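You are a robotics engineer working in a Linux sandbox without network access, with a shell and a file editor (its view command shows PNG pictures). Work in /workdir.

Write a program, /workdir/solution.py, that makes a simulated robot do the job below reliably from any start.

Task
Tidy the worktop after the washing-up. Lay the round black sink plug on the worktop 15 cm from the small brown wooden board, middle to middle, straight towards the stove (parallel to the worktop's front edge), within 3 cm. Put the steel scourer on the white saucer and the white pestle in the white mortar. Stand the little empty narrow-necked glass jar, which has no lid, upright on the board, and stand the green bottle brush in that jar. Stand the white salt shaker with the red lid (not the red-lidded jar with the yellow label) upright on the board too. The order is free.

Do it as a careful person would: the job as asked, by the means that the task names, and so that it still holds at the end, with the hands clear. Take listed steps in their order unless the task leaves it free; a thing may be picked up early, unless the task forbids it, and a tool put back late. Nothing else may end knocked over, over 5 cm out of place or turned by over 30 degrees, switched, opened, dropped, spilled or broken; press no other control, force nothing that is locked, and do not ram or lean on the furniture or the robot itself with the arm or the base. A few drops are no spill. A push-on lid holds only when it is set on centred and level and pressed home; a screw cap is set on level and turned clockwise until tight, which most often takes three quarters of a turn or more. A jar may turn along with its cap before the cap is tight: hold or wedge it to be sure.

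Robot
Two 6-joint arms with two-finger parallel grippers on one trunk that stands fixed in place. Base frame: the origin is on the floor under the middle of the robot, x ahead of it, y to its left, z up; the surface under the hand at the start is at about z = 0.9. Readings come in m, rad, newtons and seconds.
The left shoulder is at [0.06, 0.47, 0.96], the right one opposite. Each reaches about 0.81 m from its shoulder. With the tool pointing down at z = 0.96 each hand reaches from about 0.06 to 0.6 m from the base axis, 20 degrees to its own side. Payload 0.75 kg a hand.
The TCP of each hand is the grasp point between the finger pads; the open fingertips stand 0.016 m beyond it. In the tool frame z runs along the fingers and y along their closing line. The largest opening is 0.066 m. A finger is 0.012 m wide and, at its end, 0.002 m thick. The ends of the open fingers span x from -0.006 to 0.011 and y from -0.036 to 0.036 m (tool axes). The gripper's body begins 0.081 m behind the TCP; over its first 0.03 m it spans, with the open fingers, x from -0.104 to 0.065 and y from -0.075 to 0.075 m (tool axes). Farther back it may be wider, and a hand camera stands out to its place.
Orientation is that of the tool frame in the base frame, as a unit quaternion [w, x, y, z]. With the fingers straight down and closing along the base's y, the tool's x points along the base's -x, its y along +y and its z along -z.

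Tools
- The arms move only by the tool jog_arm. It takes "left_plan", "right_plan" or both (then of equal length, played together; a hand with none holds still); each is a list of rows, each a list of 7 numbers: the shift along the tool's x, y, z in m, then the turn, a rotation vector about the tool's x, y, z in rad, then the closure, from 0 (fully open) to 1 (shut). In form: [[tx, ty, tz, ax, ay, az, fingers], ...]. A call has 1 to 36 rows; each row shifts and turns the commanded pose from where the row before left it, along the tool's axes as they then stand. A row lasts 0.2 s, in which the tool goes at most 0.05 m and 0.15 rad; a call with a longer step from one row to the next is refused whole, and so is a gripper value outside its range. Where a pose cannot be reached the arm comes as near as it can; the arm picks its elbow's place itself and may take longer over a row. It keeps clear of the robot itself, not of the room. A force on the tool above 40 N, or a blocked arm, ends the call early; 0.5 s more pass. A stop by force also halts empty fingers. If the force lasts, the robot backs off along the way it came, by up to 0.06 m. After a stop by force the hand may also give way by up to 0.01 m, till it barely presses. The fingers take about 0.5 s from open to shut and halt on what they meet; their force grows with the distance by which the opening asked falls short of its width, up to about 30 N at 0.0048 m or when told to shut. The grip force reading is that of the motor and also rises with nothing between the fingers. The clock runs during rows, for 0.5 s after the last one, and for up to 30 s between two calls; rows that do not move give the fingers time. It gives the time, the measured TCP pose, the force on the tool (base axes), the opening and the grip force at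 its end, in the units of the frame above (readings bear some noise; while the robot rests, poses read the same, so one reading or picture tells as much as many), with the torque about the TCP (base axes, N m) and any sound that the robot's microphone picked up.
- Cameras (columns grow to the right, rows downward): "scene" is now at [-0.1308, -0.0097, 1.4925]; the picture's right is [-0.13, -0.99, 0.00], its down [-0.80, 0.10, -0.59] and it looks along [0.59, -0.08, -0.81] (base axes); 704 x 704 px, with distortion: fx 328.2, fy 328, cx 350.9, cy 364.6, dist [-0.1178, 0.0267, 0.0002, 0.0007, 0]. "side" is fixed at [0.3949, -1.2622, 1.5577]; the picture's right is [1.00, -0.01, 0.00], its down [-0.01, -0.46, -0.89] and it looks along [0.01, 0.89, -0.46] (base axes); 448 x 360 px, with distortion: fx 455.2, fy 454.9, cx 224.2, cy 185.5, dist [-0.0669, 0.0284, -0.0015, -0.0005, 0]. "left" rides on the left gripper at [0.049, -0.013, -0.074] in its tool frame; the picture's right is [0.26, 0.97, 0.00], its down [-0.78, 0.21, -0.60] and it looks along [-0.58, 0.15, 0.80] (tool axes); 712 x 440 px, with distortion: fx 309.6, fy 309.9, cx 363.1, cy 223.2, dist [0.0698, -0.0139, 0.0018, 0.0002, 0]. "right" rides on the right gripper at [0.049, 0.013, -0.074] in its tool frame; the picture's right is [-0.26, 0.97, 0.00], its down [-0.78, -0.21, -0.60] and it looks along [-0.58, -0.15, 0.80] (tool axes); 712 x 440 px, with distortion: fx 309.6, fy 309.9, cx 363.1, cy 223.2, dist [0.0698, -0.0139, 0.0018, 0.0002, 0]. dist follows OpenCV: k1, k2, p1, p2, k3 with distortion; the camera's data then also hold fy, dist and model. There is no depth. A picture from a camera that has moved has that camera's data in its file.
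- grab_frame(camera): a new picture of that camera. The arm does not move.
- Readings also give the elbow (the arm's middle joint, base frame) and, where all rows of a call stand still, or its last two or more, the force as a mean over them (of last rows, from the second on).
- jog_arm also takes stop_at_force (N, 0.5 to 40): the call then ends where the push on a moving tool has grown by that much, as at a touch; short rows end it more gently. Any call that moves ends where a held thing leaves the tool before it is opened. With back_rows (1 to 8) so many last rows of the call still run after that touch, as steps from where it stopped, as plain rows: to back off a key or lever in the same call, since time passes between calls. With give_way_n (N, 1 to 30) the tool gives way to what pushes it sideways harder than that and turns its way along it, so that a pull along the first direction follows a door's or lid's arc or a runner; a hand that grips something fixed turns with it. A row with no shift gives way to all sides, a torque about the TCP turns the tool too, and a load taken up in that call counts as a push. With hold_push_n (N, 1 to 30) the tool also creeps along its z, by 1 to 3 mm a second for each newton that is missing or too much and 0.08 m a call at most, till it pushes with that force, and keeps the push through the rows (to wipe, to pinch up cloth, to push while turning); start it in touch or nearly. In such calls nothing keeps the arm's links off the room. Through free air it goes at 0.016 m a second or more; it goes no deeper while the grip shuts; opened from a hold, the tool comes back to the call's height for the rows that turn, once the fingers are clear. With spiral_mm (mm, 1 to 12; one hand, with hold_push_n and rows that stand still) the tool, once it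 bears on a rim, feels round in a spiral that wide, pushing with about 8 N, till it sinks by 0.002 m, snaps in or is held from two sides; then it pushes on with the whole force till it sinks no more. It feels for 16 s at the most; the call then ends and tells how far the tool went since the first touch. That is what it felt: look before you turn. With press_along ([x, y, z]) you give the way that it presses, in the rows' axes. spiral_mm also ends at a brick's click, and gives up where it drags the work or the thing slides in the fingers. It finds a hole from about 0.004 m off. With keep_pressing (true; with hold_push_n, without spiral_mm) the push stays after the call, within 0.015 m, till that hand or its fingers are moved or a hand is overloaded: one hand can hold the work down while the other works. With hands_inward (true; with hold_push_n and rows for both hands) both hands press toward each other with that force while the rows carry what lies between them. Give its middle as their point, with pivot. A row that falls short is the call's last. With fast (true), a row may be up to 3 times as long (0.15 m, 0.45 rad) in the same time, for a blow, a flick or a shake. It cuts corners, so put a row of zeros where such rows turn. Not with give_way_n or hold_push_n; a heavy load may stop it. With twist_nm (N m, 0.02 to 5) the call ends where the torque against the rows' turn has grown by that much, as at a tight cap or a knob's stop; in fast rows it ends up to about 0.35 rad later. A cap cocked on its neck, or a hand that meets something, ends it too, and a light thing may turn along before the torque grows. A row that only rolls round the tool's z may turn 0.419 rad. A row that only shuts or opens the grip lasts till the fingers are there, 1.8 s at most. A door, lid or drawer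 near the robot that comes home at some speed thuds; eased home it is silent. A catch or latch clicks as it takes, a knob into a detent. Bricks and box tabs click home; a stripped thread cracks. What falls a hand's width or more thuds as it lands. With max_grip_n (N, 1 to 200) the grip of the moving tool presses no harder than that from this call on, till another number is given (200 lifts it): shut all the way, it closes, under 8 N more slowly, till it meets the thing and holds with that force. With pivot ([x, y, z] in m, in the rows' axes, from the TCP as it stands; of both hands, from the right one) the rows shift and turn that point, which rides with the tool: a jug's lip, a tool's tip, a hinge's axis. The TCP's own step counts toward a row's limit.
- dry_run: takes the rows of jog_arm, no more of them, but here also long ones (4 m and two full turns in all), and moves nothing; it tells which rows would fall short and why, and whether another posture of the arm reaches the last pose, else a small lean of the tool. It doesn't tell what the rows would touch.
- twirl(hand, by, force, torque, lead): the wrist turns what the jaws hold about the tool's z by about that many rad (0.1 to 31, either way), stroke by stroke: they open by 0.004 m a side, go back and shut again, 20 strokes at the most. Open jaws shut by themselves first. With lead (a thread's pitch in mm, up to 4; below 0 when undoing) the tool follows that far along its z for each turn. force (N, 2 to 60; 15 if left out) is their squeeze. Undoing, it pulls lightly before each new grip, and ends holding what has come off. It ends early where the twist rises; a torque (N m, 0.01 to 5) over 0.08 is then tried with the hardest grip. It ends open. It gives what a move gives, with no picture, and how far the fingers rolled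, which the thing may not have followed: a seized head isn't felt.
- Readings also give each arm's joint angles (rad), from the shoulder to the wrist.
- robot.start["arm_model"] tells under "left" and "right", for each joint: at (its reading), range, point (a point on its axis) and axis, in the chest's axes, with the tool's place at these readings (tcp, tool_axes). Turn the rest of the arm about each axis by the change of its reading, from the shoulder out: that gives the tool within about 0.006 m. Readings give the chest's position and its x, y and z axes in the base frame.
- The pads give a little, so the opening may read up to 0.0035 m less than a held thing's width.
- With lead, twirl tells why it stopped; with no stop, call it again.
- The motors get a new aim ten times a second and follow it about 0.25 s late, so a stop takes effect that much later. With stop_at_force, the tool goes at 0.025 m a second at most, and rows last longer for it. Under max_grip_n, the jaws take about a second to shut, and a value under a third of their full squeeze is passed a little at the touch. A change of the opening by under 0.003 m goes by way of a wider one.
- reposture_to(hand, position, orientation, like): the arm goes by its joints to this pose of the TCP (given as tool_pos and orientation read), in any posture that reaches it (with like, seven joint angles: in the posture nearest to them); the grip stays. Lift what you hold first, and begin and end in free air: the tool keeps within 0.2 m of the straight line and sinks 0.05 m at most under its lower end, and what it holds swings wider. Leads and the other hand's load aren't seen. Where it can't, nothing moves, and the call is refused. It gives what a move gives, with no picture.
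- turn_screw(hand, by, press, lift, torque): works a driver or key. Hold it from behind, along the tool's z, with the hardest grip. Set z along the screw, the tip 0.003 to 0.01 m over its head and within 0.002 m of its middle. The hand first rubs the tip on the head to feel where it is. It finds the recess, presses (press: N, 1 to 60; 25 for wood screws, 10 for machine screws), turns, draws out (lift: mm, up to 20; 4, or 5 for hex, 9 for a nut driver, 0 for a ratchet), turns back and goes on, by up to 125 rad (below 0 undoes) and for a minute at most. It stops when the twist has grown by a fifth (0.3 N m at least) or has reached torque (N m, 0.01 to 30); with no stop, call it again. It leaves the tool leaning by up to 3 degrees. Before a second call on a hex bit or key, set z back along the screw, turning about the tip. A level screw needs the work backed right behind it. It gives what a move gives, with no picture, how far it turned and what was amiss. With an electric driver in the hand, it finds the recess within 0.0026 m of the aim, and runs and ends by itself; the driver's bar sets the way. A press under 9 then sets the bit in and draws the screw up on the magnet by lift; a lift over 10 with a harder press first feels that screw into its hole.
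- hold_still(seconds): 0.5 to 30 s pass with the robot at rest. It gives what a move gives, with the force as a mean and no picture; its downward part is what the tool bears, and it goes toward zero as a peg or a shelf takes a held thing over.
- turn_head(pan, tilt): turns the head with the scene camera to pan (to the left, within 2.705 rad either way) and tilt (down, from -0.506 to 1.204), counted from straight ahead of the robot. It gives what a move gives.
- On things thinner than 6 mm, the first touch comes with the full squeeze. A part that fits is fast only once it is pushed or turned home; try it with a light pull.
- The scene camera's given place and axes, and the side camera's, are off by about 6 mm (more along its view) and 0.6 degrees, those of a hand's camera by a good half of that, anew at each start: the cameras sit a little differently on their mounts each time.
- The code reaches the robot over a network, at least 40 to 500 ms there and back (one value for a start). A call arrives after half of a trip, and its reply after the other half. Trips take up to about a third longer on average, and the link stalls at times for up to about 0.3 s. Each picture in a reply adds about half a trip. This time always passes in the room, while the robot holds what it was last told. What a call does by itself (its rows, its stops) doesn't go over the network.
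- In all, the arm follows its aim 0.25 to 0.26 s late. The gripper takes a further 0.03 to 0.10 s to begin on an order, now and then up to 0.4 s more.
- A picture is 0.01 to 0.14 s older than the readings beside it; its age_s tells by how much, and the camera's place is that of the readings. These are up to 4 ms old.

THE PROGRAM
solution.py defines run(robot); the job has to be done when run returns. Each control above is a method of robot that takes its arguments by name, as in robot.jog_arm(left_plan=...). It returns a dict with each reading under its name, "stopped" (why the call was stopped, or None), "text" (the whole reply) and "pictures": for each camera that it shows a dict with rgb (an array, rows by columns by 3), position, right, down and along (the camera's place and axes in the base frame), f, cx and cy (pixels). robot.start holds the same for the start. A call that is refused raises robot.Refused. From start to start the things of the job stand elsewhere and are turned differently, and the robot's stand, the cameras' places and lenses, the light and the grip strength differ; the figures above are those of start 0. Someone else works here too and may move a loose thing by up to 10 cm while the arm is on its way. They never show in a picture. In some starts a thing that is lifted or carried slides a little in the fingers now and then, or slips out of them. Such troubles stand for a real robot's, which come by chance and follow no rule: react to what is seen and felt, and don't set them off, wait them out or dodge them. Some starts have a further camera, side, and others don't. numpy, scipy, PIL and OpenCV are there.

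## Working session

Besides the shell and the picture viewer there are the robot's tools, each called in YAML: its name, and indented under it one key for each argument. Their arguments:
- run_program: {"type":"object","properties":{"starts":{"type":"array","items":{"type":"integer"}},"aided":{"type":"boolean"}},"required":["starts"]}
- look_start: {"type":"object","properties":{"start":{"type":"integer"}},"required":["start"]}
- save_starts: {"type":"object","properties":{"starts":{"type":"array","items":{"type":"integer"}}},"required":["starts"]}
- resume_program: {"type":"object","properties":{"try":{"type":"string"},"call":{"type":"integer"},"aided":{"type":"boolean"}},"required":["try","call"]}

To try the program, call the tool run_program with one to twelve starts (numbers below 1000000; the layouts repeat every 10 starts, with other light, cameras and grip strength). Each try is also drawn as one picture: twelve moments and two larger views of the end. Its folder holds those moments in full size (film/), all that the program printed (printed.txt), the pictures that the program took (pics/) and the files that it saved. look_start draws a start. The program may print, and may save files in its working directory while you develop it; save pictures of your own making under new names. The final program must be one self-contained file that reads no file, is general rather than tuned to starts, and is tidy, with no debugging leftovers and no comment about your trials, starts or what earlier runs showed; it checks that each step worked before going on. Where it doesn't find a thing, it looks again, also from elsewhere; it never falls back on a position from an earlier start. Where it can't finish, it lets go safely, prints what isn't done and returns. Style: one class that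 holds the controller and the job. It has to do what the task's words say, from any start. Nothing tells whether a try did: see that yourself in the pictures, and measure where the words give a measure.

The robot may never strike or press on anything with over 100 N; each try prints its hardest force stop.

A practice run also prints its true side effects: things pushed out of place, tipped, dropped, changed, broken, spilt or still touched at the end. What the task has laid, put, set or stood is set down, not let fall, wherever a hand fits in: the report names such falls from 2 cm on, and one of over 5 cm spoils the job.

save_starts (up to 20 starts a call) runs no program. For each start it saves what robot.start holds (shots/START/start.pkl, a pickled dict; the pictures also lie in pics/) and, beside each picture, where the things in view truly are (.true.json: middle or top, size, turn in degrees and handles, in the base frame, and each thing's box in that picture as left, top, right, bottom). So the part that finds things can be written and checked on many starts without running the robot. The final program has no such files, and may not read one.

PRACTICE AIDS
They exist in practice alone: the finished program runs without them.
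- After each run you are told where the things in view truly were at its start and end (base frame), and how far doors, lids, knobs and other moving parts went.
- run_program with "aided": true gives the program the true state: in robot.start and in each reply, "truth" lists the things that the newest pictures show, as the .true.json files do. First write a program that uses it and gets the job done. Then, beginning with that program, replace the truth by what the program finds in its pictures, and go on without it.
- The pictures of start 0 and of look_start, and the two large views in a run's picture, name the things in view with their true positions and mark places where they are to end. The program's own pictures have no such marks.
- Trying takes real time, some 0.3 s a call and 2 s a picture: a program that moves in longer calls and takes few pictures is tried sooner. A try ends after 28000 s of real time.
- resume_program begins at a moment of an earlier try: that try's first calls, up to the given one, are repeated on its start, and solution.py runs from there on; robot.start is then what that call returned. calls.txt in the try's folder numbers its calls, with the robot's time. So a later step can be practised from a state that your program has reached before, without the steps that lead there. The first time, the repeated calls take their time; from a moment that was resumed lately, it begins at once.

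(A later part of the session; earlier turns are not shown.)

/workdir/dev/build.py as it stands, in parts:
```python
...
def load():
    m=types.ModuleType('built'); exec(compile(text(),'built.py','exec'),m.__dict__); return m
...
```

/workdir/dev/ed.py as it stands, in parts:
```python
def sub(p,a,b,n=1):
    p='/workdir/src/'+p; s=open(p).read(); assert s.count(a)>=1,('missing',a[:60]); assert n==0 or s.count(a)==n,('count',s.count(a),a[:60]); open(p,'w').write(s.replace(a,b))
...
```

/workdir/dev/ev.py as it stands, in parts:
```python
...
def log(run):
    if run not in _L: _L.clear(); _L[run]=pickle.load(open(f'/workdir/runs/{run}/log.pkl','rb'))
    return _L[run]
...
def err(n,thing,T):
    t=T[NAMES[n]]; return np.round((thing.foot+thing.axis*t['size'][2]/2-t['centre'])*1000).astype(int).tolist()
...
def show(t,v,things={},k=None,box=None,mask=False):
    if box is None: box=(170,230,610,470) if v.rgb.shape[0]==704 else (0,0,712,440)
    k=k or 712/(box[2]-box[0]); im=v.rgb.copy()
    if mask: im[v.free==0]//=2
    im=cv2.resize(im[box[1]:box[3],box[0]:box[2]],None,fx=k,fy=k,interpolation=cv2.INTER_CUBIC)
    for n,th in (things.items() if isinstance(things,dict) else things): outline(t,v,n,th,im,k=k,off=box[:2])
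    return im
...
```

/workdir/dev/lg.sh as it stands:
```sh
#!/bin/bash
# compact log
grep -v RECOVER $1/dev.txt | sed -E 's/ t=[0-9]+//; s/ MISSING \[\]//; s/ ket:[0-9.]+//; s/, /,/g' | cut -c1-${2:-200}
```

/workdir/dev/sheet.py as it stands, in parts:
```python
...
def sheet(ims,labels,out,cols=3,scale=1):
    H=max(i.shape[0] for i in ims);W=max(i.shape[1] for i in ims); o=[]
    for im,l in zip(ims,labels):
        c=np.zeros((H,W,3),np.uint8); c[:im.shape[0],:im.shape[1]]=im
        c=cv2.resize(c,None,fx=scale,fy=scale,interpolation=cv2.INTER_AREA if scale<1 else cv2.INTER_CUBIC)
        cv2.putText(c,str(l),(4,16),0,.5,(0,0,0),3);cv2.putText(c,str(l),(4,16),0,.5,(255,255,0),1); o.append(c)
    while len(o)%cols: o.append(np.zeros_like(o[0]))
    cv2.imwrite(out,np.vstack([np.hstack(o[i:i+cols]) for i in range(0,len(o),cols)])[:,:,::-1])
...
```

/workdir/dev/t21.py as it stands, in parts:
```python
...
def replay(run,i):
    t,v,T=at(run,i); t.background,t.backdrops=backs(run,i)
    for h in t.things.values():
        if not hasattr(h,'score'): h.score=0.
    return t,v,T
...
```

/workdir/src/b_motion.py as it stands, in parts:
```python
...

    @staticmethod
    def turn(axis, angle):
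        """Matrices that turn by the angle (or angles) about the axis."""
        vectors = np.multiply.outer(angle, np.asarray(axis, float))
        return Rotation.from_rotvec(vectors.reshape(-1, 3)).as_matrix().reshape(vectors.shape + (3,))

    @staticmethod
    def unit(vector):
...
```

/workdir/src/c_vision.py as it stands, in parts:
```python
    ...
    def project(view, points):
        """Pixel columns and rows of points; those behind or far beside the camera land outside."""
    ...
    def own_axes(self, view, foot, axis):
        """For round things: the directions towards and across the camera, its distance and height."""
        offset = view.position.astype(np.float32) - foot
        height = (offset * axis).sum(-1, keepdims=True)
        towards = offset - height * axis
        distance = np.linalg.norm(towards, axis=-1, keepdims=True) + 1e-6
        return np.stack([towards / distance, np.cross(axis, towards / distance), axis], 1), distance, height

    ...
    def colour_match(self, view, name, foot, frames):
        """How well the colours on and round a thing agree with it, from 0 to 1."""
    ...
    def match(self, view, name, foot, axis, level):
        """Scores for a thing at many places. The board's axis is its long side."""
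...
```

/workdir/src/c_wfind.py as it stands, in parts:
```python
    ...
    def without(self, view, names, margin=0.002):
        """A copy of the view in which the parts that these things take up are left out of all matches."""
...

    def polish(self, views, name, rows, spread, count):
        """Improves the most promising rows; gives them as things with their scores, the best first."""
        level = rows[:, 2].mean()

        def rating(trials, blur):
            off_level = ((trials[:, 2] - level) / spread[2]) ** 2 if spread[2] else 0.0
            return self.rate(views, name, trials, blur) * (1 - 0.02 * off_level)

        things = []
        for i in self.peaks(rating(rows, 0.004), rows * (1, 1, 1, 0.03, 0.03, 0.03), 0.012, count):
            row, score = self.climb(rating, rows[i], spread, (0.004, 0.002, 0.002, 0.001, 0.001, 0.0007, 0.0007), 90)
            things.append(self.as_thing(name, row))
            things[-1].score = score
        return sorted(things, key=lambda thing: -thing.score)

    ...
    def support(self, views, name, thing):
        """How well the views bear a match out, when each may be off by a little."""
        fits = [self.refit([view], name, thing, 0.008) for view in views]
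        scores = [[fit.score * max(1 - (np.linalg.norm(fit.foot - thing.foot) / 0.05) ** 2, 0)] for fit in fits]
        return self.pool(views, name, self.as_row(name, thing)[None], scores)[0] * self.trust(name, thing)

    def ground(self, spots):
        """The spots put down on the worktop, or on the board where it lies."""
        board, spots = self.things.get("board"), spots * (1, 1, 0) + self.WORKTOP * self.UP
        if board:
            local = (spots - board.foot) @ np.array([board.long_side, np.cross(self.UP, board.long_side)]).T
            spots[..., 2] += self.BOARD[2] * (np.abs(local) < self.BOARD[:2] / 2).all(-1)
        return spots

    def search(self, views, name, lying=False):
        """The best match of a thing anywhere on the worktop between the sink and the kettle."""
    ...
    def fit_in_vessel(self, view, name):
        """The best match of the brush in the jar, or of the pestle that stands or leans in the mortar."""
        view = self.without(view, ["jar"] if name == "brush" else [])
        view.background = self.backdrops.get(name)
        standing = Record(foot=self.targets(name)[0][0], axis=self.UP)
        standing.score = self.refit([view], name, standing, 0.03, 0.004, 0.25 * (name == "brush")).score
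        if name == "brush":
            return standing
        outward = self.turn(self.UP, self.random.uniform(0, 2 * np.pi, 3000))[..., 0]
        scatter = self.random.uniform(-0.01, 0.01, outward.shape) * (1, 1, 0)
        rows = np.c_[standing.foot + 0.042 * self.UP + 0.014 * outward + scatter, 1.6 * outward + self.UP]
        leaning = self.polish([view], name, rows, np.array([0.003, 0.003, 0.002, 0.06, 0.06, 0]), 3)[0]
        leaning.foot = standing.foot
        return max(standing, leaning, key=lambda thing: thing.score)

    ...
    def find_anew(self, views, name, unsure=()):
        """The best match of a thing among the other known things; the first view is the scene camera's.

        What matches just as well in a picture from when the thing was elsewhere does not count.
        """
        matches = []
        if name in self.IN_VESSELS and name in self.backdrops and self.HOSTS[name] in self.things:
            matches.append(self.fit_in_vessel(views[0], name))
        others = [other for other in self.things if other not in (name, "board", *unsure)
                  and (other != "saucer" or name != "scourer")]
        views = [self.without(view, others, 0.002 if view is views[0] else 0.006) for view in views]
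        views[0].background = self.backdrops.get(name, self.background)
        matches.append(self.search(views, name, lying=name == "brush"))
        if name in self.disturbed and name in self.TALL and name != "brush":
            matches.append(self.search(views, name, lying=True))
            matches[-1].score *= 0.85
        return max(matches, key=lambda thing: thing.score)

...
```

```bash
cd /workdir && sed -n 215,240p runs/015_start1004/calls.txt | cut -c1-400; python3 - <<'E'
import sys; sys.path.insert(0,'dev')
from ev import *
L=log('015_start1004')
for i in (52,53,54,55,56,57,58,59,60):
    r=L[i][2]; print(i,L[i][0],np.round(r['right_tool_pos'],3),np.round(r['right_joint angles'],2),r['right_force'],r['right_width'])
print({k:(np.round(v['centre'],3).tolist()) for k,v in L[56][3].items()})
E
python3 dev/ev.py 2 o 015_start1004:55,56,59,14
```

```text
215 345.0 s jog_arm
216 345.1 s grab_frame
217 347.1 s jog_arm
218 347.2 s grab_frame
219 348.6 s jog_arm
220 349.8 s jog_arm
221 351.3 s jog_arm
222 352.8 s jog_arm
223 352.9 s grab_frame
224 354.9 s jog_arm
225 355.0 s grab_frame
226 360.7 s jog_arm
227 360.8 s grab_frame
228 364.3 s jog_arm
229 364.4 s grab_frame
230 369.8 s jog_arm
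231 369.9 s grab_frame
232 375.3 s jog_arm
233 375.4 s grab_frame
234 383.8 s jog_arm
235 384.6 s jog_arm
236 385.6 s jog_arm
237 386.5 s jog_arm
238 387.3 s jog_arm
239 388.1 s jog_arm
240 389.0 s jog_arm
52 examine shaker [ 0.607 -0.151  1.051] [ 0.52  0.43  0.    1.26  0.04  0.56 -0.08] [-18.7, -11.8, -3.7] 0.0661
53 examine shaker [ 0.642 -0.135  0.998] [ 0.52  0.61  0.    1.11  0.04  0.54 -0.1 ] [-22.2, -12.2, -5.3] 0.0661
54 examine shaker [ 0.677 -0.117  0.96 ] [ 0.51  0.82  0.    0.87  0.04  0.58 -0.09] [-28.7, -15.0, -3.4] 0.0661
55 extra shaker [ 0.691 -0.108  0.99 ] [ 0.51  0.92  0.    0.56  0.04  0.78 -0.09] [-33.4, -19.0, -7.0] 0.0416
56 survey shaker [ 0.685 -0.11   0.99 ] [ 0.52  0.89  0.    0.62  0.04  0.77 -0.09] [-32.4, -17.7, -7.4] 0.0416
57 survey shaker [ 0.681 -0.112  0.996] [ 0.51  0.86  0.    0.66  0.05  0.76 -0.09] [-31.1, -17.5, -6.8] 0.0416
58 survey shaker [ 0.676 -0.112  1.   ] [ 0.52  0.83  0.    0.7   0.05  0.76 -0.1 ] [-30.6, -17.1, -8.1] 0.0416
59 survey shaker [ 0.672 -0.113  1.001] [ 0.52  0.81  0.    0.74  0.07  0.74 -0.12] [-29.8, -17.4, -6.4] 0.0416
60 survey shaker [ 0.666 -0.116  1.005] [ 0.51  0.77  0.    0.79  0.08  0.73 -0.14] [-29.3, -17.1, -8.2] 0.0416Traceback (most recent call last):
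  File "<stdin>", line 6, in <module>
KeyError: 'centre'
```

View /workdir/tmp/s.png

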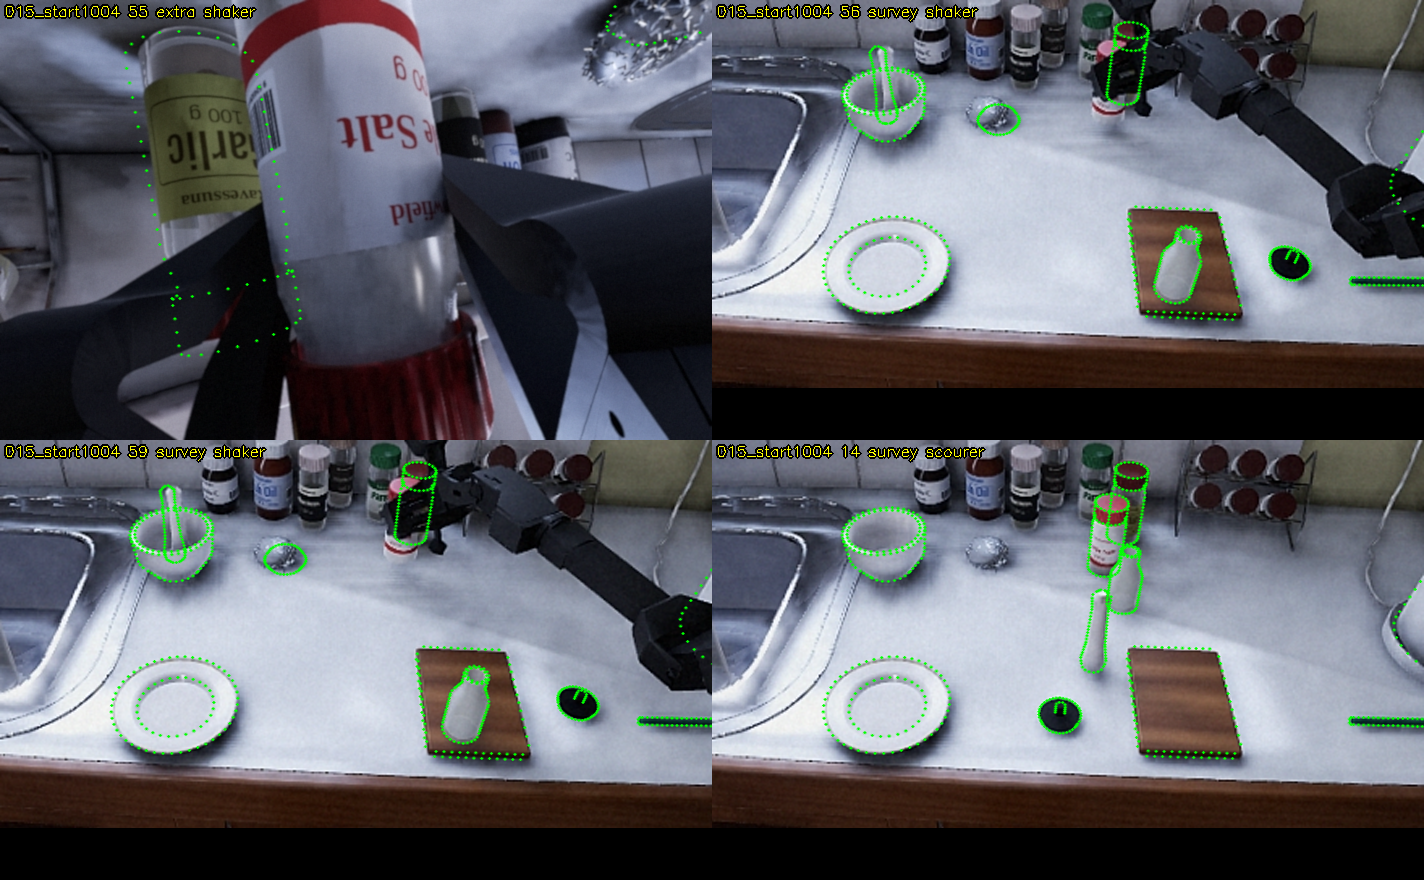

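```bash
cd /workdir && python3 - <<'E'
import sys,glob,pickle,numpy as np,os
rows=[]
for p in sorted(glob.glob('runs/0[01]*/log.pkl')):
    run=p.split('/')[1]
    if int(run[:3])<7: continue
    try: L=pickle.load(open(p,'rb'))
    except Exception as e: continue
    best=None
    for e in L[1:]:
        r=e[2]
        if not r: continue
        for s in('left','right'):
            F=np.linalg.norm(r[s+'_force']); el=r[s+'_joint angles'][3]
            rows.append((el,F))
            if best is None or F>best[0]: best=(F,el,s,e[0])
    if best and best[0]>24: print(run,'%.0f elbow %.2f %s %s'%best)
R=np.array(rows)
for a,b in((0,.6),(.6,.7),(.7,.8),(.8,.9),(.9,1),(1,1.2),(1.2,1.5),(1.5,3)):
    m=(R[:,0]>=a)&(R[:,0]<b)
    if m.any(): print(a,b,m.sum(),np.percentile(R[m,1],(50,90,100)).round(0))
E
grep -l "STOP" runs/0*/dev.txt | tr '\n' ' '; grep -h "STOP" runs/01*/dev.txt | cut -c1-150 | sort | uniq -c | sort -rn | head -20
```

```text
008_start0 25 elbow 0.88 left calibrate start
008_start7 33 elbow 0.79 left check_place plug
010_start1 30 elbow 0.86 right extra plug
010_start2 28 elbow 0.87 left examine shaker
010_start3 28 elbow 0.97 left extra plug
010_start4 33 elbow 0.96 left extra pestle
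010_start5 29 elbow 0.87 right survey start
010_start6 29 elbow 0.86 right survey start
011_start12 31 elbow 0.63 right examine shaker
011_start14 32 elbow 0.90 right examine shaker
011_start15 29 elbow 0.75 left check_place plug
011_start26 36 elbow 0.62 right extra plug
011_start8 30 elbow 0.79 right extra plug
011_start9 28 elbow 0.96 right examine plug
012_start100 28 elbow 0.90 right extra pestle
012_start101 28 elbow 0.96 left check_place shaker
012_start102 35 elbow 0.58 left extra shaker
012_start103 31 elbow 0.78 left examine shaker
012_start104 39 elbow 0.62 right extra shaker
012_start105 29 elbow 0.86 right survey start
012_start106 38 elbow 0.60 right extra plug
012_start107 35 elbow 0.70 left extra shaker
012_start108 32 elbow 0.85 left check_place shaker
012_start109 31 elbow 0.79 right extra plug
012_start112 26 elbow 0.85 right extra plug
012_start113 33 elbow 0.68 left check_place plug
013_start1001 29 elbow 0.84 right survey brush
013_start1004 35 elbow 0.72 right survey shaker
013_start2000 28 elbow 0.81 left survey shaker
013_start2003 33 elbow 0.70 left check_place plug
013_start2009 35 elbow 0.65 right examine plug
013_start3006 36 elbow 0.65 right extra plug
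013_start3008 29 elbow 0.98 left examine jar
014_start201 28 elbow 0.92 right examine plug
014_start203 28 elbow 0.96 left extra plug
014_start206 32 elbow 0.70 left survey start
015_start1004 39 elbow 0.56 right extra shaker
015_start1007 28 elbow 1.03 left extra plug
015_start200 31 elbow 0.72 left extra scourer
015_start2000 29 elbow 0.74 left extra scourer
015_start2003 31 elbow 0.98 left check_place plug
015_start2006 36 elbow 0.59 right extra plug
015_start202 35 elbow 0.66 left extra shaker
015_start207 34 elbow 0.69 left extra shaker
015_start3003 34 elbow 0.58 left examine shaker
015_start4001 26 elbow 1.04 right examine plug
0 0.6 12 [34. 37. 39.]
0.6 0.7 33 [28. 36. 39.]
0.7 0.8 63 [28. 34. 36.]
0.8 0.9 80 [26. 31. 33.]
0.9 1 159 [21. 28. 33.]
1 1.2 290 [20. 25. 29.]
1.2 1.5 788 [12. 21. 26.]
1.5 3 5625 [ 5. 15. 25.]
runs/010_start3/dev.txt runs/011_start15/dev.txt runs/012_start103/dev.txt runs/012_start104/dev.txt runs/013_start1001/dev.txt runs/013_start1004/dev.txt runs/015_start1004/dev.txt runs/015_start2003/dev.txt runs/015_start2006/dev.txt       1 42 t=87 STOP jog_arm stopped in row 3 (left hand): the held thing left the tool; the commanded pose is now the measured one
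      1 42 t=71 STOP t: 71.0 | left_tool_pos: [0.474, 0.225, 0.9147] | left_orientation: [0.218, 0.366, 0.902, -0.074] | left_force: [-4.7, 3.1, -0.1] | left_
      1 38 t=84 STOP jog_arm stopped in row 3 (left hand): the held thing left the tool; the commanded pose is now the measured one
      1 363 t=550 STOP jog_arm stopped in row 1 (left hand): the force on the tool passed its limit at 40 N (the readings are from after the stop); the comman
      1 344 t=486 STOP jog_arm stopped in row 2 (left hand): the force on the tool passed its limit at 46 N (the readings are from after the stop); the comman
      1 325 t=458 STOP jog_arm stopped in row 1 (left hand): the force on the tool passed its limit at 43 N (the readings are from after the stop); the comman
      1 306 t=446 STOP jog_arm stopped in row 4 (left hand): the held thing left the tool; the commanded pose is now the measured one
      1 232 t=375 STOP jog_arm stopped in row 3 (right hand): the force on the tool passed its limit at 40 N (the readings are from after the stop); the comma
      1 230 t=370 STOP jog_arm stopped in row 3 (right hand): the force on the tool passed its limit at 40 N (the readings are from after the stop); the comma
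      1 228 t=364 STOP jog_arm stopped in row 3 (right hand): the force on the tool passed its limit at 40 N (the readings are from after the stop); the comma
      1 226 t=361 STOP jog_arm stopped in row 3 (right hand): the force on the tool passed its limit at 40 N (the readings are from after the stop); the comma
      1 226 t=307 STOP jog_arm stopped in row 3 (right hand): the force on the tool passed its limit at 40 N (the readings are from after the stop); the comma
      1 224 t=355 STOP jog_arm stopped in row 3 (right hand): the force on the tool passed its limit at 40 N (the readings are from after the stop); the comma
      1 135 t=206 STOP jog_arm stopped in row 3 (right hand): the force on the tool passed its limit at 40 N (the readings are from after the stop); the comma
      1 128 t=175 STOP jog_arm stopped in row 12 (left hand): the held thing left the tool; the commanded pose is now the measured one
```

```bash
cd /workdir && dev/lg.sh runs/015_start3003 230 | grep -v "steps\|examine"
```

```text
0 FAULTS {'brush','jar','shaker'} set() set()
4 #1 stock 1 boa:0.71[-11,-4] plu:0.86[-12,-4] sha:0.61[-17,-3] spi:0.42 sau:0.48[-16,-7] mor:0.37[-11,-6] bru:0.94[-8,0] sco:0.67[-12,-5] jar:0.30[-15,-4] pes:0.51[-13,-2]
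13 offset [17.7,4.8,0.0] [([-0.3,-3.5,-1.1],[-1.5,-2.4,-1.5]),([1.0,2.4,2.2],[2.4,1.0,0.5])]
14 #7 stock 1 boa:0.72[7,1] plu:0.86[6,0] sha:0.62[1,1] spi:0.49 sau:0.48[2,-2] mor:0.36[7,-1] bru:0.95[10,4] sco:0.68[5,0] jar:0.46[3,1] pes:0.52[5,2]
20 #9 stock 3 boa:0.72[7,1] plu:0.86[6,0] spi:0.42 sau:0.48[2,-2] mor:0.36[7,-1] bru:0.95[10,4] sha:0.52[3,8] sco:0.61[5,2] jar:0.40[4,7] pes:0.56[2,8]
20 PICK scourer left tilt 0.40 cost 0.2 [469.7,225.2,900.0]
46 #13   picked width 0.057 truth [0.462,0.221,0.935] 10 err [12,-2,-4]
46 PUT scourer True cost 0.0 [422.1,469.8,908.0]
65 #15   touch width 0.057 truth [0.413,0.469,0.92] 11 err [12,1,-4]
69 #16   placed width 0.0658 truth [0.409,0.469,0.921] 4 err 
71 #17 stock 1 boa:0.73[7,1] plu:0.86[6,0] spi:0.48 sau:0.55[1,-3] mor:0.36[7,-1] bru:0.94[10,5] sha:0.60[0,1] jar:0.43[3,1] pes:0.48[5,2] sco*:0.52[12,4]
71 PICK plug left tilt 0.50 cost 0.2 [359.0,221.5,900.0]
86 #21   picked width 0.0109 truth [0.349,0.222,0.929] 3 err [1,1,0]
86 PUT plug True cost 0.0 [450.4,-46.2,900.0]
103 #23   touch width 0.0109 truth [0.448,-0.048,0.912] 1 err [2,0,2]
107 #24   placed width 0.0514 truth [0.447,-0.048,0.912] 0 err 
109 #25 stock 1 boa:0.74[7,1] spi:0.50 sau:0.55[1,-2] mor:0.36[7,-1] bru:0.95[10,5] sha:0.61[0,1] jar:0.45[3,1] pes:0.48[5,2] sco*:0.53[10,3] plu*:0.73[6,3]
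109 PICK pestle left tilt 0.80 cost 0.0 [556.0,217.2,900.0]
124 #29   picked width 0.017 truth [0.551,0.214,0.993] 1 err [-5,3,6]
124 PUT pestle True cost 0.1 [645.7,421.2,912.0]
139 #31   touch width 0.0168 truth [0.653,0.418,0.975] 2 err [-3,2,7]
143 #32   placed width 0.0589 truth [0.655,0.418,0.974] 0 err 
145 #33 stock 1 boa:0.79[7,1] spi:0.50 sau:0.56[1,-3] mor:0.38[7,0] bru:0.93[10,5] sha:0.60[1,1] jar:0.45[3,1] sco*:0.52[12,4] plu*:0.71[6,3] pes*:0.38[-9,4]
145 PICK shaker left tilt 0.90 cost 2.0 [743.9,234.9,900.0]
157 #37   picked width 0.0426 truth [0.742,0.233,0.984] 1 err [5,1,4]
157 PUT shaker True cost 0.0 [492.0,104.2,912.0]
158 FAULT drop shaker [570.8,202.4,958.5]
160 SETBACK let fall for practice
161 #38 stock 1 boa:0.74[7,1] spi:0.46 sau:0.56[1,-3] mor:0.38[7,0] bru:0.95[10,4] jar:0.30[3,1] sco*:0.53[13,4] plu*:0.72[6,3] pes:0.33[-51,-223] MISSING ['shaker']
161 PUT shaker True cost 0.3 [492.2,104.2,912.0]
165 SETBACK the board has been moved
166 #40 stock 1 boa:0.78[3,2] spi:0.25 sau:0.53[1,-1] mor:0.38[7,0] bru:0.95[10,4] jar:0.30[3,1] sco*:0.53[10,3] plu:0.72[6,3] pes:0.33[-51,-223] MISSING ['shaker']
166 PUT shaker True cost 0.3 [433.4,55.8,912.0]
185 #42   touch width 0.0467 truth [0.466,0.007,0.933] 85 err [-30,48,23]
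189 #43   placed width 0.0659 truth [0.467,0.002,0.931] 82 err 
191 #44 stock 1 boa:0.79[8,2] spi:0.45 sau:0.54[1,-2] mor:0.37[8,-1] bru:0.94[10,5] jar:0.43[3,2] sco*:0.53[11,3] plu:0.69[7,4] pes*:0.45[19,8] sha:0.27[13,4]
191 PICK jar left tilt 0.80 cost 0.1 [661.6,176.7,900.0]
205 #48   picked width 0.0403 truth [0.658,0.177,0.957] 2 err [1,1,1]
205 PUT jar True cost 0.0 [356.3,56.8,912.0]
206 FAULT drop jar [630.9,182.3,944.9]
208 SETBACK let fall for practice
210 #49 stock 1 boa:0.82[8,2] spi:0.46 sau:0.55[1,-3] mor:0.39[7,-1] bru:0.94[10,5] sco*:0.53[10,4] plu:0.71[7,4] pes*:0.38[-9,3] sha:0.31[13,4] jar:0.26[217,3]
210 PICK shaker left tilt 1.00 cost 1.8 [500.6,-46.2,924.0]
228 #53   picked width 0.0408 truth [0.476,-0.005,0.961] 83 err [-9,5,-10]
228 PUT shaker True cost 1.1 [442.1,61.1,912.0]
250 #55   touch width 0.0408 truth [0.439,0.07,0.97] 8 err [11,-6,6]
254 #56   placed width 0.0656 truth [0.446,0.063,0.968] 0 err 
258 #57 stock 1 boa:0.80[1,1] spi:0.46 sau:0.55[1,-2] mor:0.38[8,-1] bru:0.93[10,4] sco*:0.53[12,4] plu:0.75[6,3] pes*:0.37[-8,3] jar:0.32[218,4] sha*:0.49[9,4]
259 #58 stock 1 boa:0.81[1,1] spi:0.46 sau:0.55[1,-3] mor:0.38[8,-1] bru:0.94[10,5] sco*:0.53[12,4] plu:0.76[6,3] pes*:0.37[-8,3] jar:0.28[218,3] sha*:0.48[9,3]
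265 #60 stock 3 boa:0.81[1,1] spi:0.46 sau:0.55[1,-3] mor:0.38[8,-1] bru:0.94[10,5] sco*:0.53[12,4] plu:0.76[6,3] pes*:0.37[39,29] jar:0.28[218,3] sha*:0.47[9,3]
266 #61 stock 1 boa:0.81[1,1] spi:0.46 sau:0.54[1,-3] mor:0.38[8,0] bru:0.93[10,4] sco*:0.53[11,4] plu:0.77[6,3] pes*:0.36[-8,4] jar:0.31[218,3] sha*:0.48[9,3]
272 #63 stock 3 boa:0.81[1,1] spi:0.46 sau:0.54[1,-3] mor:0.38[8,0] bru:0.93[10,4] sco*:0.53[11,4] plu:0.77[6,3] pes*:0.36[-8,4] jar:0.31[218,3] sha*:0.48[9,4]
273 #64 stock 1 boa:0.81[1,1] spi:0.47 sau:0.54[1,-2] mor:0.38[6,-1] bru:0.94[10,4] sco*:0.53[11,4] plu:0.73[6,3] pes*:0.36[-10,3] jar:0.33[217,3] sha*:0.47[8,4]
279 #66 stock 3 boa:0.81[1,1] spi:0.47 sau:0.54[1,-2] mor:0.38[6,-1] bru:0.94[10,4] sco*:0.53[11,4] plu:0.73[6,3] pes*:0.37[-10,3] jar:0.33[218,3] sha*:0.47[8,4]
280 #67 stock 1 boa:0.80[1,2] spi:0.45 sau:0.55[1,-3] mor:0.37[7,-1] bru:0.95[10,5] sco*:0.53[10,3] plu:0.75[6,3] pes*:0.36[-9,3] jar:0.31[218,3] sha*:0.46[9,4]
286 #69 stock 3 boa:0.80[1,1] spi:0.45 sau:0.55[1,-2] mor:0.37[6,-1] bru:0.95[10,5] sco*:0.53[10,3] plu:0.75[6,3] pes*:0.36[-10,3] jar:0.31[217,3] sha*:0.46[8,3]
286 END cpu 89
```

```bash
cd /workdir && dev/lg.sh runs/015_start1007 230 | grep -v "steps\|examine" | tail -42; python3 dev/ev.py 2 o 015_start3003:49,57,59,60
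```

```text
93 #21   placed width 0.0659 truth [0.369,0.425,0.92] 10 err 
95 #22 stock 1 boa:1.06[6,2] plu:0.97[5,2] spi:0.52 sau:0.62[2,-1] mor:0.44[6,1] bru:0.94[8,4] sha:0.35[7,4] jar:0.27[7,4] pes:0.46[7,4] sco*:0.44[3,5]
95 PICK plug left tilt 0.70 cost 0.4 [374.7,201.5,900.0]
113 #26   picked width 0.0108 truth [0.369,0.197,0.931] 3 err [1,6,0]
113 PUT plug True cost 0.5 [410.8,-108.0,900.0]
129 #28   touch width 0.0108 truth [0.412,-0.117,0.912] 0 err [2,6,2]
133 #29   placed width 0.0513 truth [0.41,-0.115,0.912] 0 err 
135 #30 stock 1 boa:1.07[6,2] spi:0.50 sau:0.61[2,-1] mor:0.44[6,2] bru:0.94[8,4] sha:0.35[7,4] jar:0.30[7,4] pes:0.45[7,4] sco*:0.48[3,6] plu*:0.89[5,3]
135 PICK pestle left tilt 0.80 cost 0.0 [583.8,133.6,900.0]
151 #34   picked width 0.0151 truth [0.576,0.13,0.977] 1 err [7,3,1]
151 PUT pestle True cost 0.1 [620.8,323.6,912.0]
175 #36   touch width 0.0149 truth [0.611,0.323,0.975] 3 err [8,3,1]
179 #37   placed width 0.0589 truth [0.614,0.321,0.974] 0 err 
181 #38 stock 1 boa:1.07[6,2] spi:0.52 sau:0.62[2,-1] mor:0.42[7,2] bru:0.95[8,4] sha:0.35[7,4] jar:0.26[8,4] sco*:0.45[3,6] plu*:0.89[6,3] pes*:0.39[8,3]
181 PICK shaker left tilt 0.90 cost 0.3 [702.6,153.3,900.0]
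200 #42   picked width 0.0432 truth [0.697,0.148,0.976] 0 err [7,3,-1]
200 PUT shaker True cost 0.0 [453.2,58.6,912.0]
219 #44   touch width 0.0432 truth [0.45,0.05,0.968] 0 err [8,3,0]
223 #45   placed width 0.0659 truth [0.45,0.05,0.968] 0 err 
225 #46 stock 1 boa:0.99[6,2] spi:0.50 sau:0.62[2,-1] mor:0.38[5,2] bru:0.93[8,4] jar:0.27[7,5] sco*:0.48[3,6] plu*:0.90[5,3] pes*:0.37[54,24] sha*:0.38[7,3]
225 PICK jar right tilt 0.80 cost 0.3 [548.4,-14.4,900.0]
228 SETBACK the jar is not where it was
232 #48 stock 1 boa:1.00[6,2] spi:0.49 sau:0.61[2,-1] mor:0.37[7,2] bru:0.96[8,4] jar:0.24[7,5] sco*:0.46[3,6] plu*:0.90[6,3] pes*:0.36[56,24] sha*:0.38[7,3]
232 PICK jar right tilt 0.80 cost 0.3 [548.4,-14.4,900.0]
247 #52   picked width 0.0402 truth [0.541,-0.017,0.96] 1 err [4,3,-2]
247 PUT jar True cost 0.0 [367.4,41.6,912.0]
248 FAULT drop jar [428.7,-31.8,987.3]
250 SETBACK let fall for practice
252 #53 stock 1 boa:1.02[6,2] spi:0.50 sau:0.62[2,-1] mor:0.37[5,3] bru:0.82[7,7] sco*:0.44[3,5] plu:0.87[7,3] pes*:0.36[54,25] sha*:0.38[7,3] MISSING ['jar']
259 #55 stock 3 boa:1.02[6,2] spi:0.50 sau:0.62[2,-1] mor:0.38[5,3] bru:0.94[8,3] sco*:0.44[3,5] plu:0.91[7,4] pes*:0.36[53,25] sha*:0.38[7,3] MISSING ['jar']
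265 #57 stock 5 boa:1.02[6,2] spi:0.50 sau:0.62[2,-1] mor:0.38[5,3] bru:0.94[8,3] sco*:0.44[3,5] plu:0.91[7,4] pes*:0.36[51,23] sha*:0.38[7,3] MISSING ['jar']
271 #59 stock 7 boa:1.02[6,2] spi:0.50 sau:0.62[2,-1] mor:0.38[5,3] bru:0.94[8,3] sco*:0.44[3,5] plu:0.91[7,4] pes*:0.36[55,25] sha*:0.38[7,3] MISSING ['jar']
271 PICK plug right tilt 0.30 cost 0.0 [401.7,-134.4,900.0]
288 #63   picked width 0.0108 truth [0.394,-0.137,0.933] 1 err [6,1,-1]
288 PUT plug True cost 0.0 [411.0,-107.9,900.0]
305 #65   touch width 0.0108 truth [0.406,-0.106,0.912] 1 err [5,1,0]
309 #66   placed width 0.051 truth [0.406,-0.106,0.912] 0 err 
311 #67 stock 1 boa:1.01[6,2] spi:0.51 sau:0.63[2,-1] mor:0.38[5,3] bru:0.94[8,3] sco*:0.45[3,6] pes*:0.36[6,4] sha*:0.38[7,3] plu*:0.92[5,3] MISSING ['jar']
318 #69 stock 3 boa:1.01[6,2] spi:0.51 sau:0.63[2,-1] mor:0.38[4,2] bru:0.94[8,3] sco*:0.45[3,6] pes*:0.36[5,3] sha*:0.38[7,3] plu*:0.92[5,3] MISSING ['jar']
324 #71 stock 5 boa:1.01[6,2] spi:0.51 sau:0.63[2,-1] mor:0.38[4,2] bru:0.94[8,3] sco*:0.45[3,6] pes*:0.36[5,3] sha*:0.38[7,3] plu*:0.92[5,3] MISSING ['jar']
330 #73 stock 7 boa:1.01[6,2] spi:0.51 sau:0.63[2,-1] mor:0.38[4,2] bru:0.94[8,3] sco*:0.45[3,6] pes*:0.36[5,3] sha*:0.38[7,3] plu*:0.92[5,3] MISSING ['jar']
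330 END cpu 201
```

View /workdir/tmp/s.png

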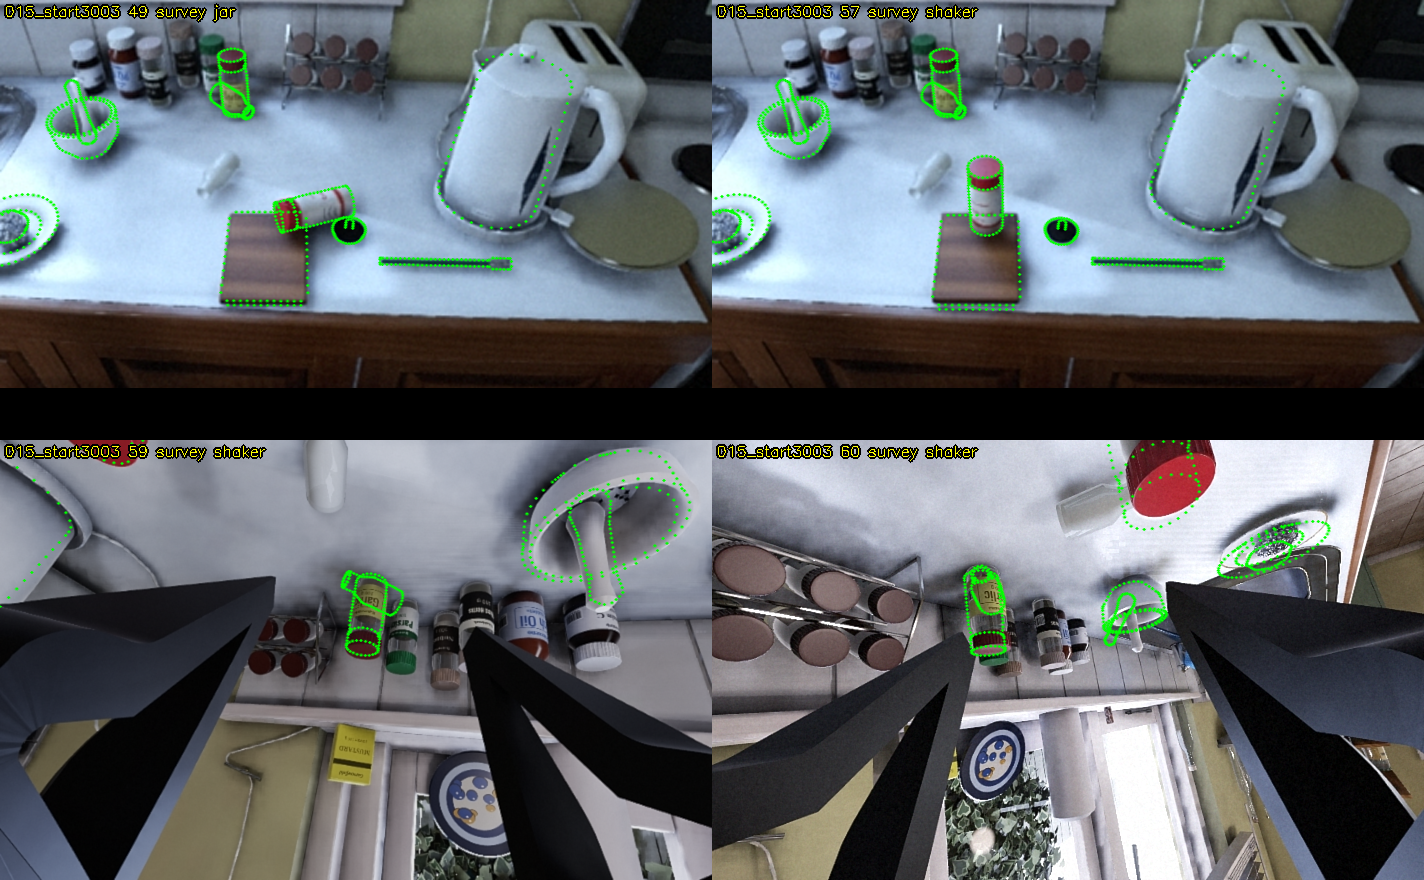

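```bash
cd /workdir && cat > dev/t40.py <<'E'
# lying jar: score of the true place against the search's result
from t21 import *
ims=[];lab=[]
for a in sys.argv[2:]:
    run,i=a.split(':'); i=int(i); n=sys.argv[1]
    t,v,T=replay(run,i); tr=T[NAMES[n]]; t.things.pop(n,None)
    c=np.array(tr['centre']); print(run,i,c,tr.get('tilt'),tr.get('turn'))
    others=[o for o in t.things if o not in (n,'board')]
    w=t.without(v,others); w.background=t.backdrops.get(n)
    ang=np.arange(0,2*np.pi,0.1); d=np.arange(-.014,.015,.004)
    g=t.ground(c[None])[0]+t.GRIPS[n].width/2*UP
    rows=np.array([[g[0]+x,g[1]+y,g[2],np.cos(q),np.sin(q),0] for x in d for y in d for q in ang])
    f=t.polish([w],n,rows,np.array([.003,.003,0,.04,.04,0]),3)[0]
    foot,axis=np.float32(f.foot)[None],np.float32(f.axis)[None]
    fr=t.own_axes(w,foot,axis)[0]
    print('  true fit %.2f'%f.score,'colour %.2f'%t.colour_match(w,n,foot,fr)[0],'fg %.2f'%t.match(w,n,foot,axis,0)[0],'bg %.2f'%t.match(w.background,n,foot,axis,0)[0],err(n,f,T),'support %.2f'%t.support([w],n,f))
    s=t.search([w],n,True); u=t.search([w],n,False); print('  search lying %.2f'%s.score,err(n,s,T),'standing %.2f'%u.score,err(n,u,T))
    U,V=t.project(v,c); box=(int(U)-50,int(V)-35,int(U)+50,int(V)+35)
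    ims+= [show(t,v,{},k=4,box=box),show(t,w,{n:f},k=4,box=box,mask=True),show(t,w.background,{},k=4,box=box,mask=True)]; lab+=[a,'','']
sheet(ims,lab,'/workdir/tmp/s.png',3)
E
cd dev && python3 t40.py jar 015_start3003:49 015_start3003:57 015_start1007:53 015_start1007:67; grep -l "FAULT drop jar" ../runs/*/dev.txt
```

```text
015_start3003 49 [0.547 0.167 0.921] 91 None
  true fit 0.28 colour 0.79 fg 0.28 bg -0.01 [5, 3, 0] support 0.28
  search lying 0.31 [217, 3, 0] standing 0.17 [144, 232, 25]
015_start3003 57 [0.547 0.167 0.921] 91 None
  true fit 0.28 colour 0.77 fg 0.28 bg -0.01 [4, 4, 0] support 0.28
  search lying 0.32 [217, 3, 0] standing 0.17 [207, -12, 25]
015_start1007 53 [ 0.512 -0.113  0.921] 91 None
  true fit 0.16 colour 0.57 fg 0.16 bg 0.00 [7, 3, 0] support 0.16
  search lying 0.28 [-130, -100, 0] standing 0.14 [178, 487, 25]
015_start1007 67 [ 0.512 -0.113  0.921] 91 None
  true fit 0.14 colour 0.49 fg 0.15 bg 0.00 [7, 3, 0] support 0.14
  search lying 0.22 [270, 226, 0] standing 0.14 [252, 220, 25]
../runs/013_start1001/dev.txt
../runs/013_start3006/dev.txt
../runs/013_start3008/dev.txt
../runs/015_start1007/dev.txt
../runs/015_start3003/dev.txt
```

View /workdir/tmp/s.png

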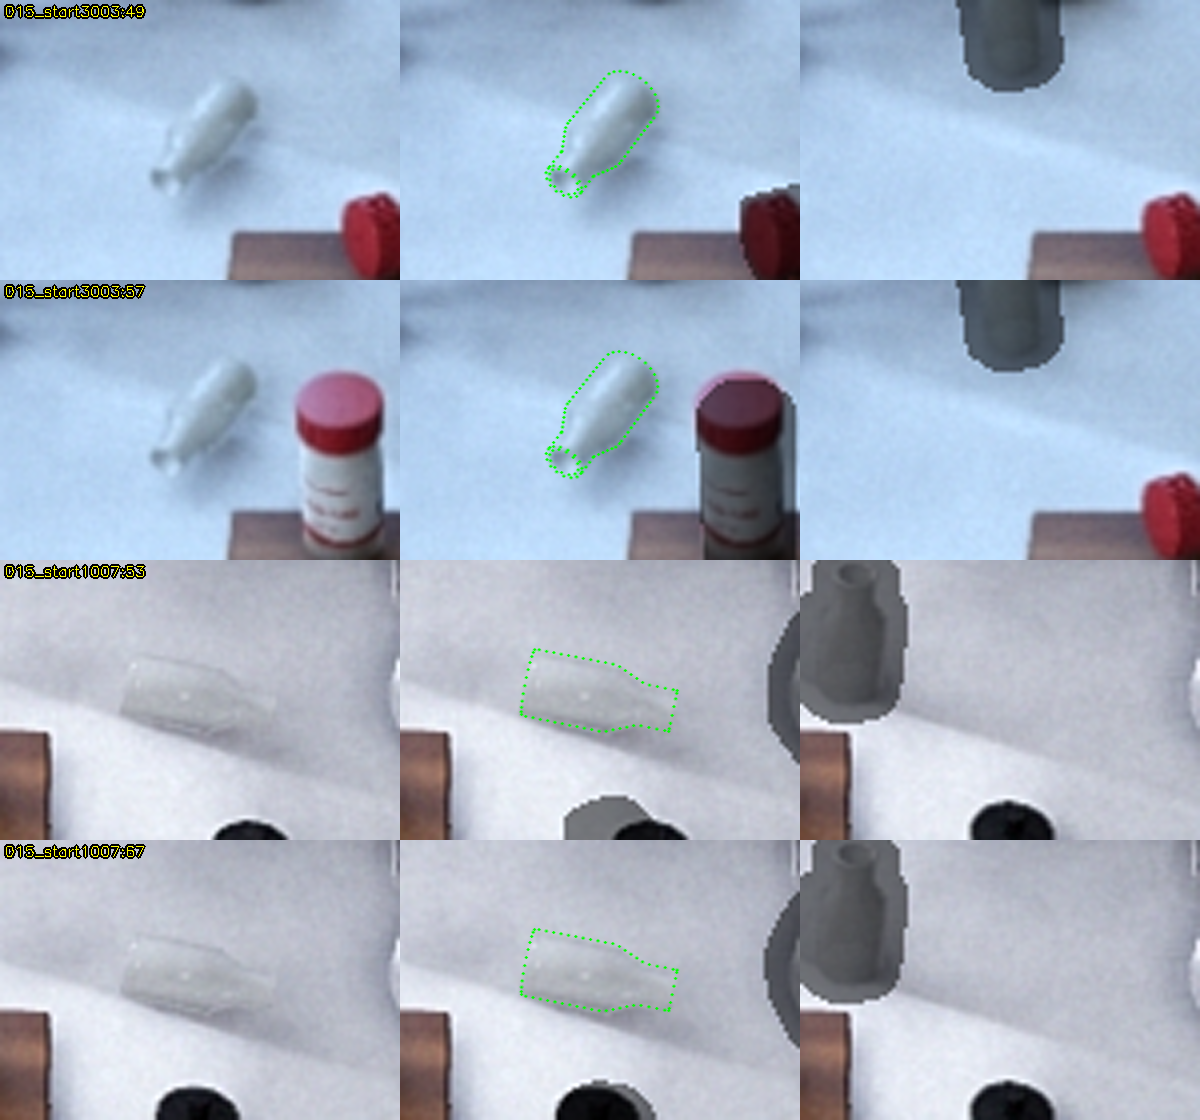

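```bash
cd /workdir && cp -r src tmp/src_ctx3_start && cat dev/ed.py && python3 - <<'E'
import sys; sys.path.insert(0,'dev')
from ed import *
sub('c_wfind','''        view = self.without(view, ["jar"] if name == "brush" else [])
        view.background = self.backdrops.get(name)
''','''        view = self.against(self.without(view, ["jar"] if name == "brush" else []), self.backdrops.get(name))
''')
sub('c_wfind','''        views[0].background = self.backdrops.get(name, self.background)
''','''        views[0] = self.against(views[0], self.backdrops.get(name, self.background))
''')
sub('c_wfind','''    def polish(self''','''    @staticmethod
    def against(view, background):
        """A copy of the view in which matches count only by what they score beyond an earlier picture."""
        background = background and Record(**{**vars(background), "free": background.free * view.free})
        return Record(**{**vars(view), "background": background})

    def polish(self''')
E
cd dev && sed -i 's/w=t.without(v,others); w.background=t.backdrops.get(n)/w=t.against(t.without(v,others),t.backdrops.get(n))/' t40.py && grep -n "FAULT drop jar" -A6 ../runs/013_start{1001,3006,3008}/dev.txt | grep stock | cut -c1-80; python3 t40.py jar 015_start3003:49 015_start3003:57 015_start1007:53 015_start1007:67
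```

```text
def sub(p,a,b,n=1):
    p='/workdir/src/'+p; s=open(p).read(); assert s.count(a)>=1,('missing',a[:60]); assert n==0 or s.count(a)==n,('count',s.count(a),a[:60]); open(p,'w').write(s.replace(a,b))
def meth(p,name,new):
    "replace a method"
    import re
    p='/workdir/src/'+p; s=open(p).read()
    m=re.search(r'^(    @\w+\n)?    def %s\(.*?(?=^    def |^    @|^    # ----|^def |\Z)'%name,s,re.S|re.M); assert m,name
    tail=m.group(0)[len(m.group(0).rstrip('\n')):]
    open(p,'w').write(s[:m.start()]+(new.strip('\n')+tail if new else '')+s[m.end():])
../runs/013_start1001/dev.txt-61-216 t=294 #47 stock 1 boa:0.93[5,5] ket:0.45 sp
../runs/013_start3006/dev.txt-70-239 t=363 #53 stock 1 boa:0.90[-1,-4] ket:0.51 
../runs/013_start3008/dev.txt-63-202 t=340 #47 stock 1 boa:0.94[-4,-8] ket:0.48 
015_start3003 49 [0.547 0.167 0.921] 91 NoneTraceback (most recent call last):
  File "<stdin>", line 3, in <module>
  File "/workdir/dev/ed.py", line 2, in sub
    p='/workdir/src/'+p; s=open(p).read(); assert s.count(a)>=1,('missing',a[:60]); assert n==0 or s.count(a)==n,('count',s.count(a),a[:60]); open(p,'w').write(s.replace(a,b))
                           ~~~~^^^
FileNotFoundError: [Errno 2] No such file or directory: '/workdir/src/c_wfind'
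Traceback (most recent call last):
  File "/workdir/dev/t40.py", line 9, in <module>
    w=t.against(t.without(v,others),t.backdrops.get(n))
      ^^^^^^^^^
AttributeError: 'Tidier' object has no attribute 'against'
```

```bash
cd /workdir && sed -i "s#p='/workdir/src/'+p;#p='/workdir/src/'+p+('' if p.endswith('.py') else '.py');#" dev/ed.py && python3 - <<'E'
import sys; sys.path.insert(0,'dev')
from ed import *
sub('c_wfind','''        view = self.without(view, ["jar"] if name == "brush" else [])
        view.background = self.backdrops.get(name)
''','''        view = self.against(self.without(view, ["jar"] if name == "brush" else []), self.backdrops.get(name))
''')
sub('c_wfind','''        views[0].background = self.backdrops.get(name, self.background)
''','''        views[0] = self.against(views[0], self.backdrops.get(name, self.background))
''')
sub('c_wfind','''    def polish(self''','''    @staticmethod
    def against(view, background):
        """A copy of the view in which matches count only by what they score beyond an earlier picture."""
        background = background and Record(**{**vars(background), "free": background.free * view.free})
        return Record(**{**vars(view), "background": background})

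    def polish(self''')
E
cd dev; python3 t40.py jar 015_start3003:49 015_start3003:57 015_start1007:53 015_start1007:67 013_start1001:47 013_start3006:53 013_start3008:47
```

```text
015_start3003 49 [0.547 0.167 0.921] 91 None
  true fit 0.28 colour 0.79 fg 0.28 bg -0.01 [5, 3, 0] support 0.28
  search lying 0.28 [5, 3, 0] standing 0.11 [207, -7, 25]
015_start3003 57 [0.547 0.167 0.921] 91 None
  true fit 0.28 colour 0.77 fg 0.28 bg -0.01 [4, 4, 0] support 0.28
  search lying 0.28 [4, 3, 0] standing 0.13 [-43, -90, 25]
015_start1007 53 [ 0.512 -0.113  0.921] 91 None
  true fit 0.16 colour 0.57 fg 0.16 bg 0.00 [7, 3, 0] support 0.16
  search lying 0.26 [-130, -100, 0] standing 0.08 [-186, -188, 25]
015_start1007 67 [ 0.512 -0.113  0.921] 91 None
  true fit 0.14 colour 0.49 fg 0.15 bg 0.00 [7, 3, 0] support 0.14
  search lying 0.14 [7, 3, 0] standing 0.06 [-165, 58, 25]
013_start1001 47 [0.62  0.096 0.946] 0 None
  true fit 0.16 colour 0.85 fg 0.16 bg -0.00 [-4, 9, -25] support 0.16
  search lying 0.23 [120, -79, -25] standing 0.28 [9, 6, 0]
013_start3006 53 [ 0.554 -0.126  0.946] 0 None
  true fit 0.32 colour 0.80 fg 0.32 bg 0.01 [-10, -13, -25] support 0.32
  search lying 0.32 [-10, -13, -25] standing 0.16 [-4, -9, 0]
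013_start3008 47 [ 0.528 -0.032  0.946] 0 None
  true fit 0.14 colour 0.88 fg 0.21 bg 0.07 [-16, -6, -25] support 0.14
  search lying 0.26 [-151, 366, -25] standing 0.10 [-101, -34, 12]
```

```bash
cd /workdir/dev && cat > t41.py <<'E'
from t21 import *
ims=[];lab=[]
for a in sys.argv[1:]:
    run,i,n=a.split(':'); i=int(i)
    t,v,T=replay(run,i); b=t.backdrops.get(n,t.background)
    d=cv2.GaussianBlur(np.log((v.rgb+20.)/(b.rgb+20.)).astype(np.float32),(0,0),1.5)
    d-=np.median(d,axis=(0,1)); m=np.linalg.norm(d,axis=2); s=np.median(m)
    print(a,'median %.4f'%s)
    g=np.clip(m/s/8,0,1); im=np.dstack([g*255,g*255*b.free,g*255*b.free+60*(1-b.free)]).clip(0,255).astype(np.uint8)
    w=Record(**{**vars(v),'rgb':im}); ims+=[show(t,v,{}),show(t,w,{})]; lab+=[a,'']
sheet(ims,lab,'/workdir/tmp/s.png',2)
E
python3 t41.py 015_start1007:53:jar 013_start3006:53:jar 013_start3008:47:jar
```

```text
015_start1007:53:jar median 0.0177
013_start3006:53:jar median 0.0206
013_start3008:47:jar median 0.0239
```

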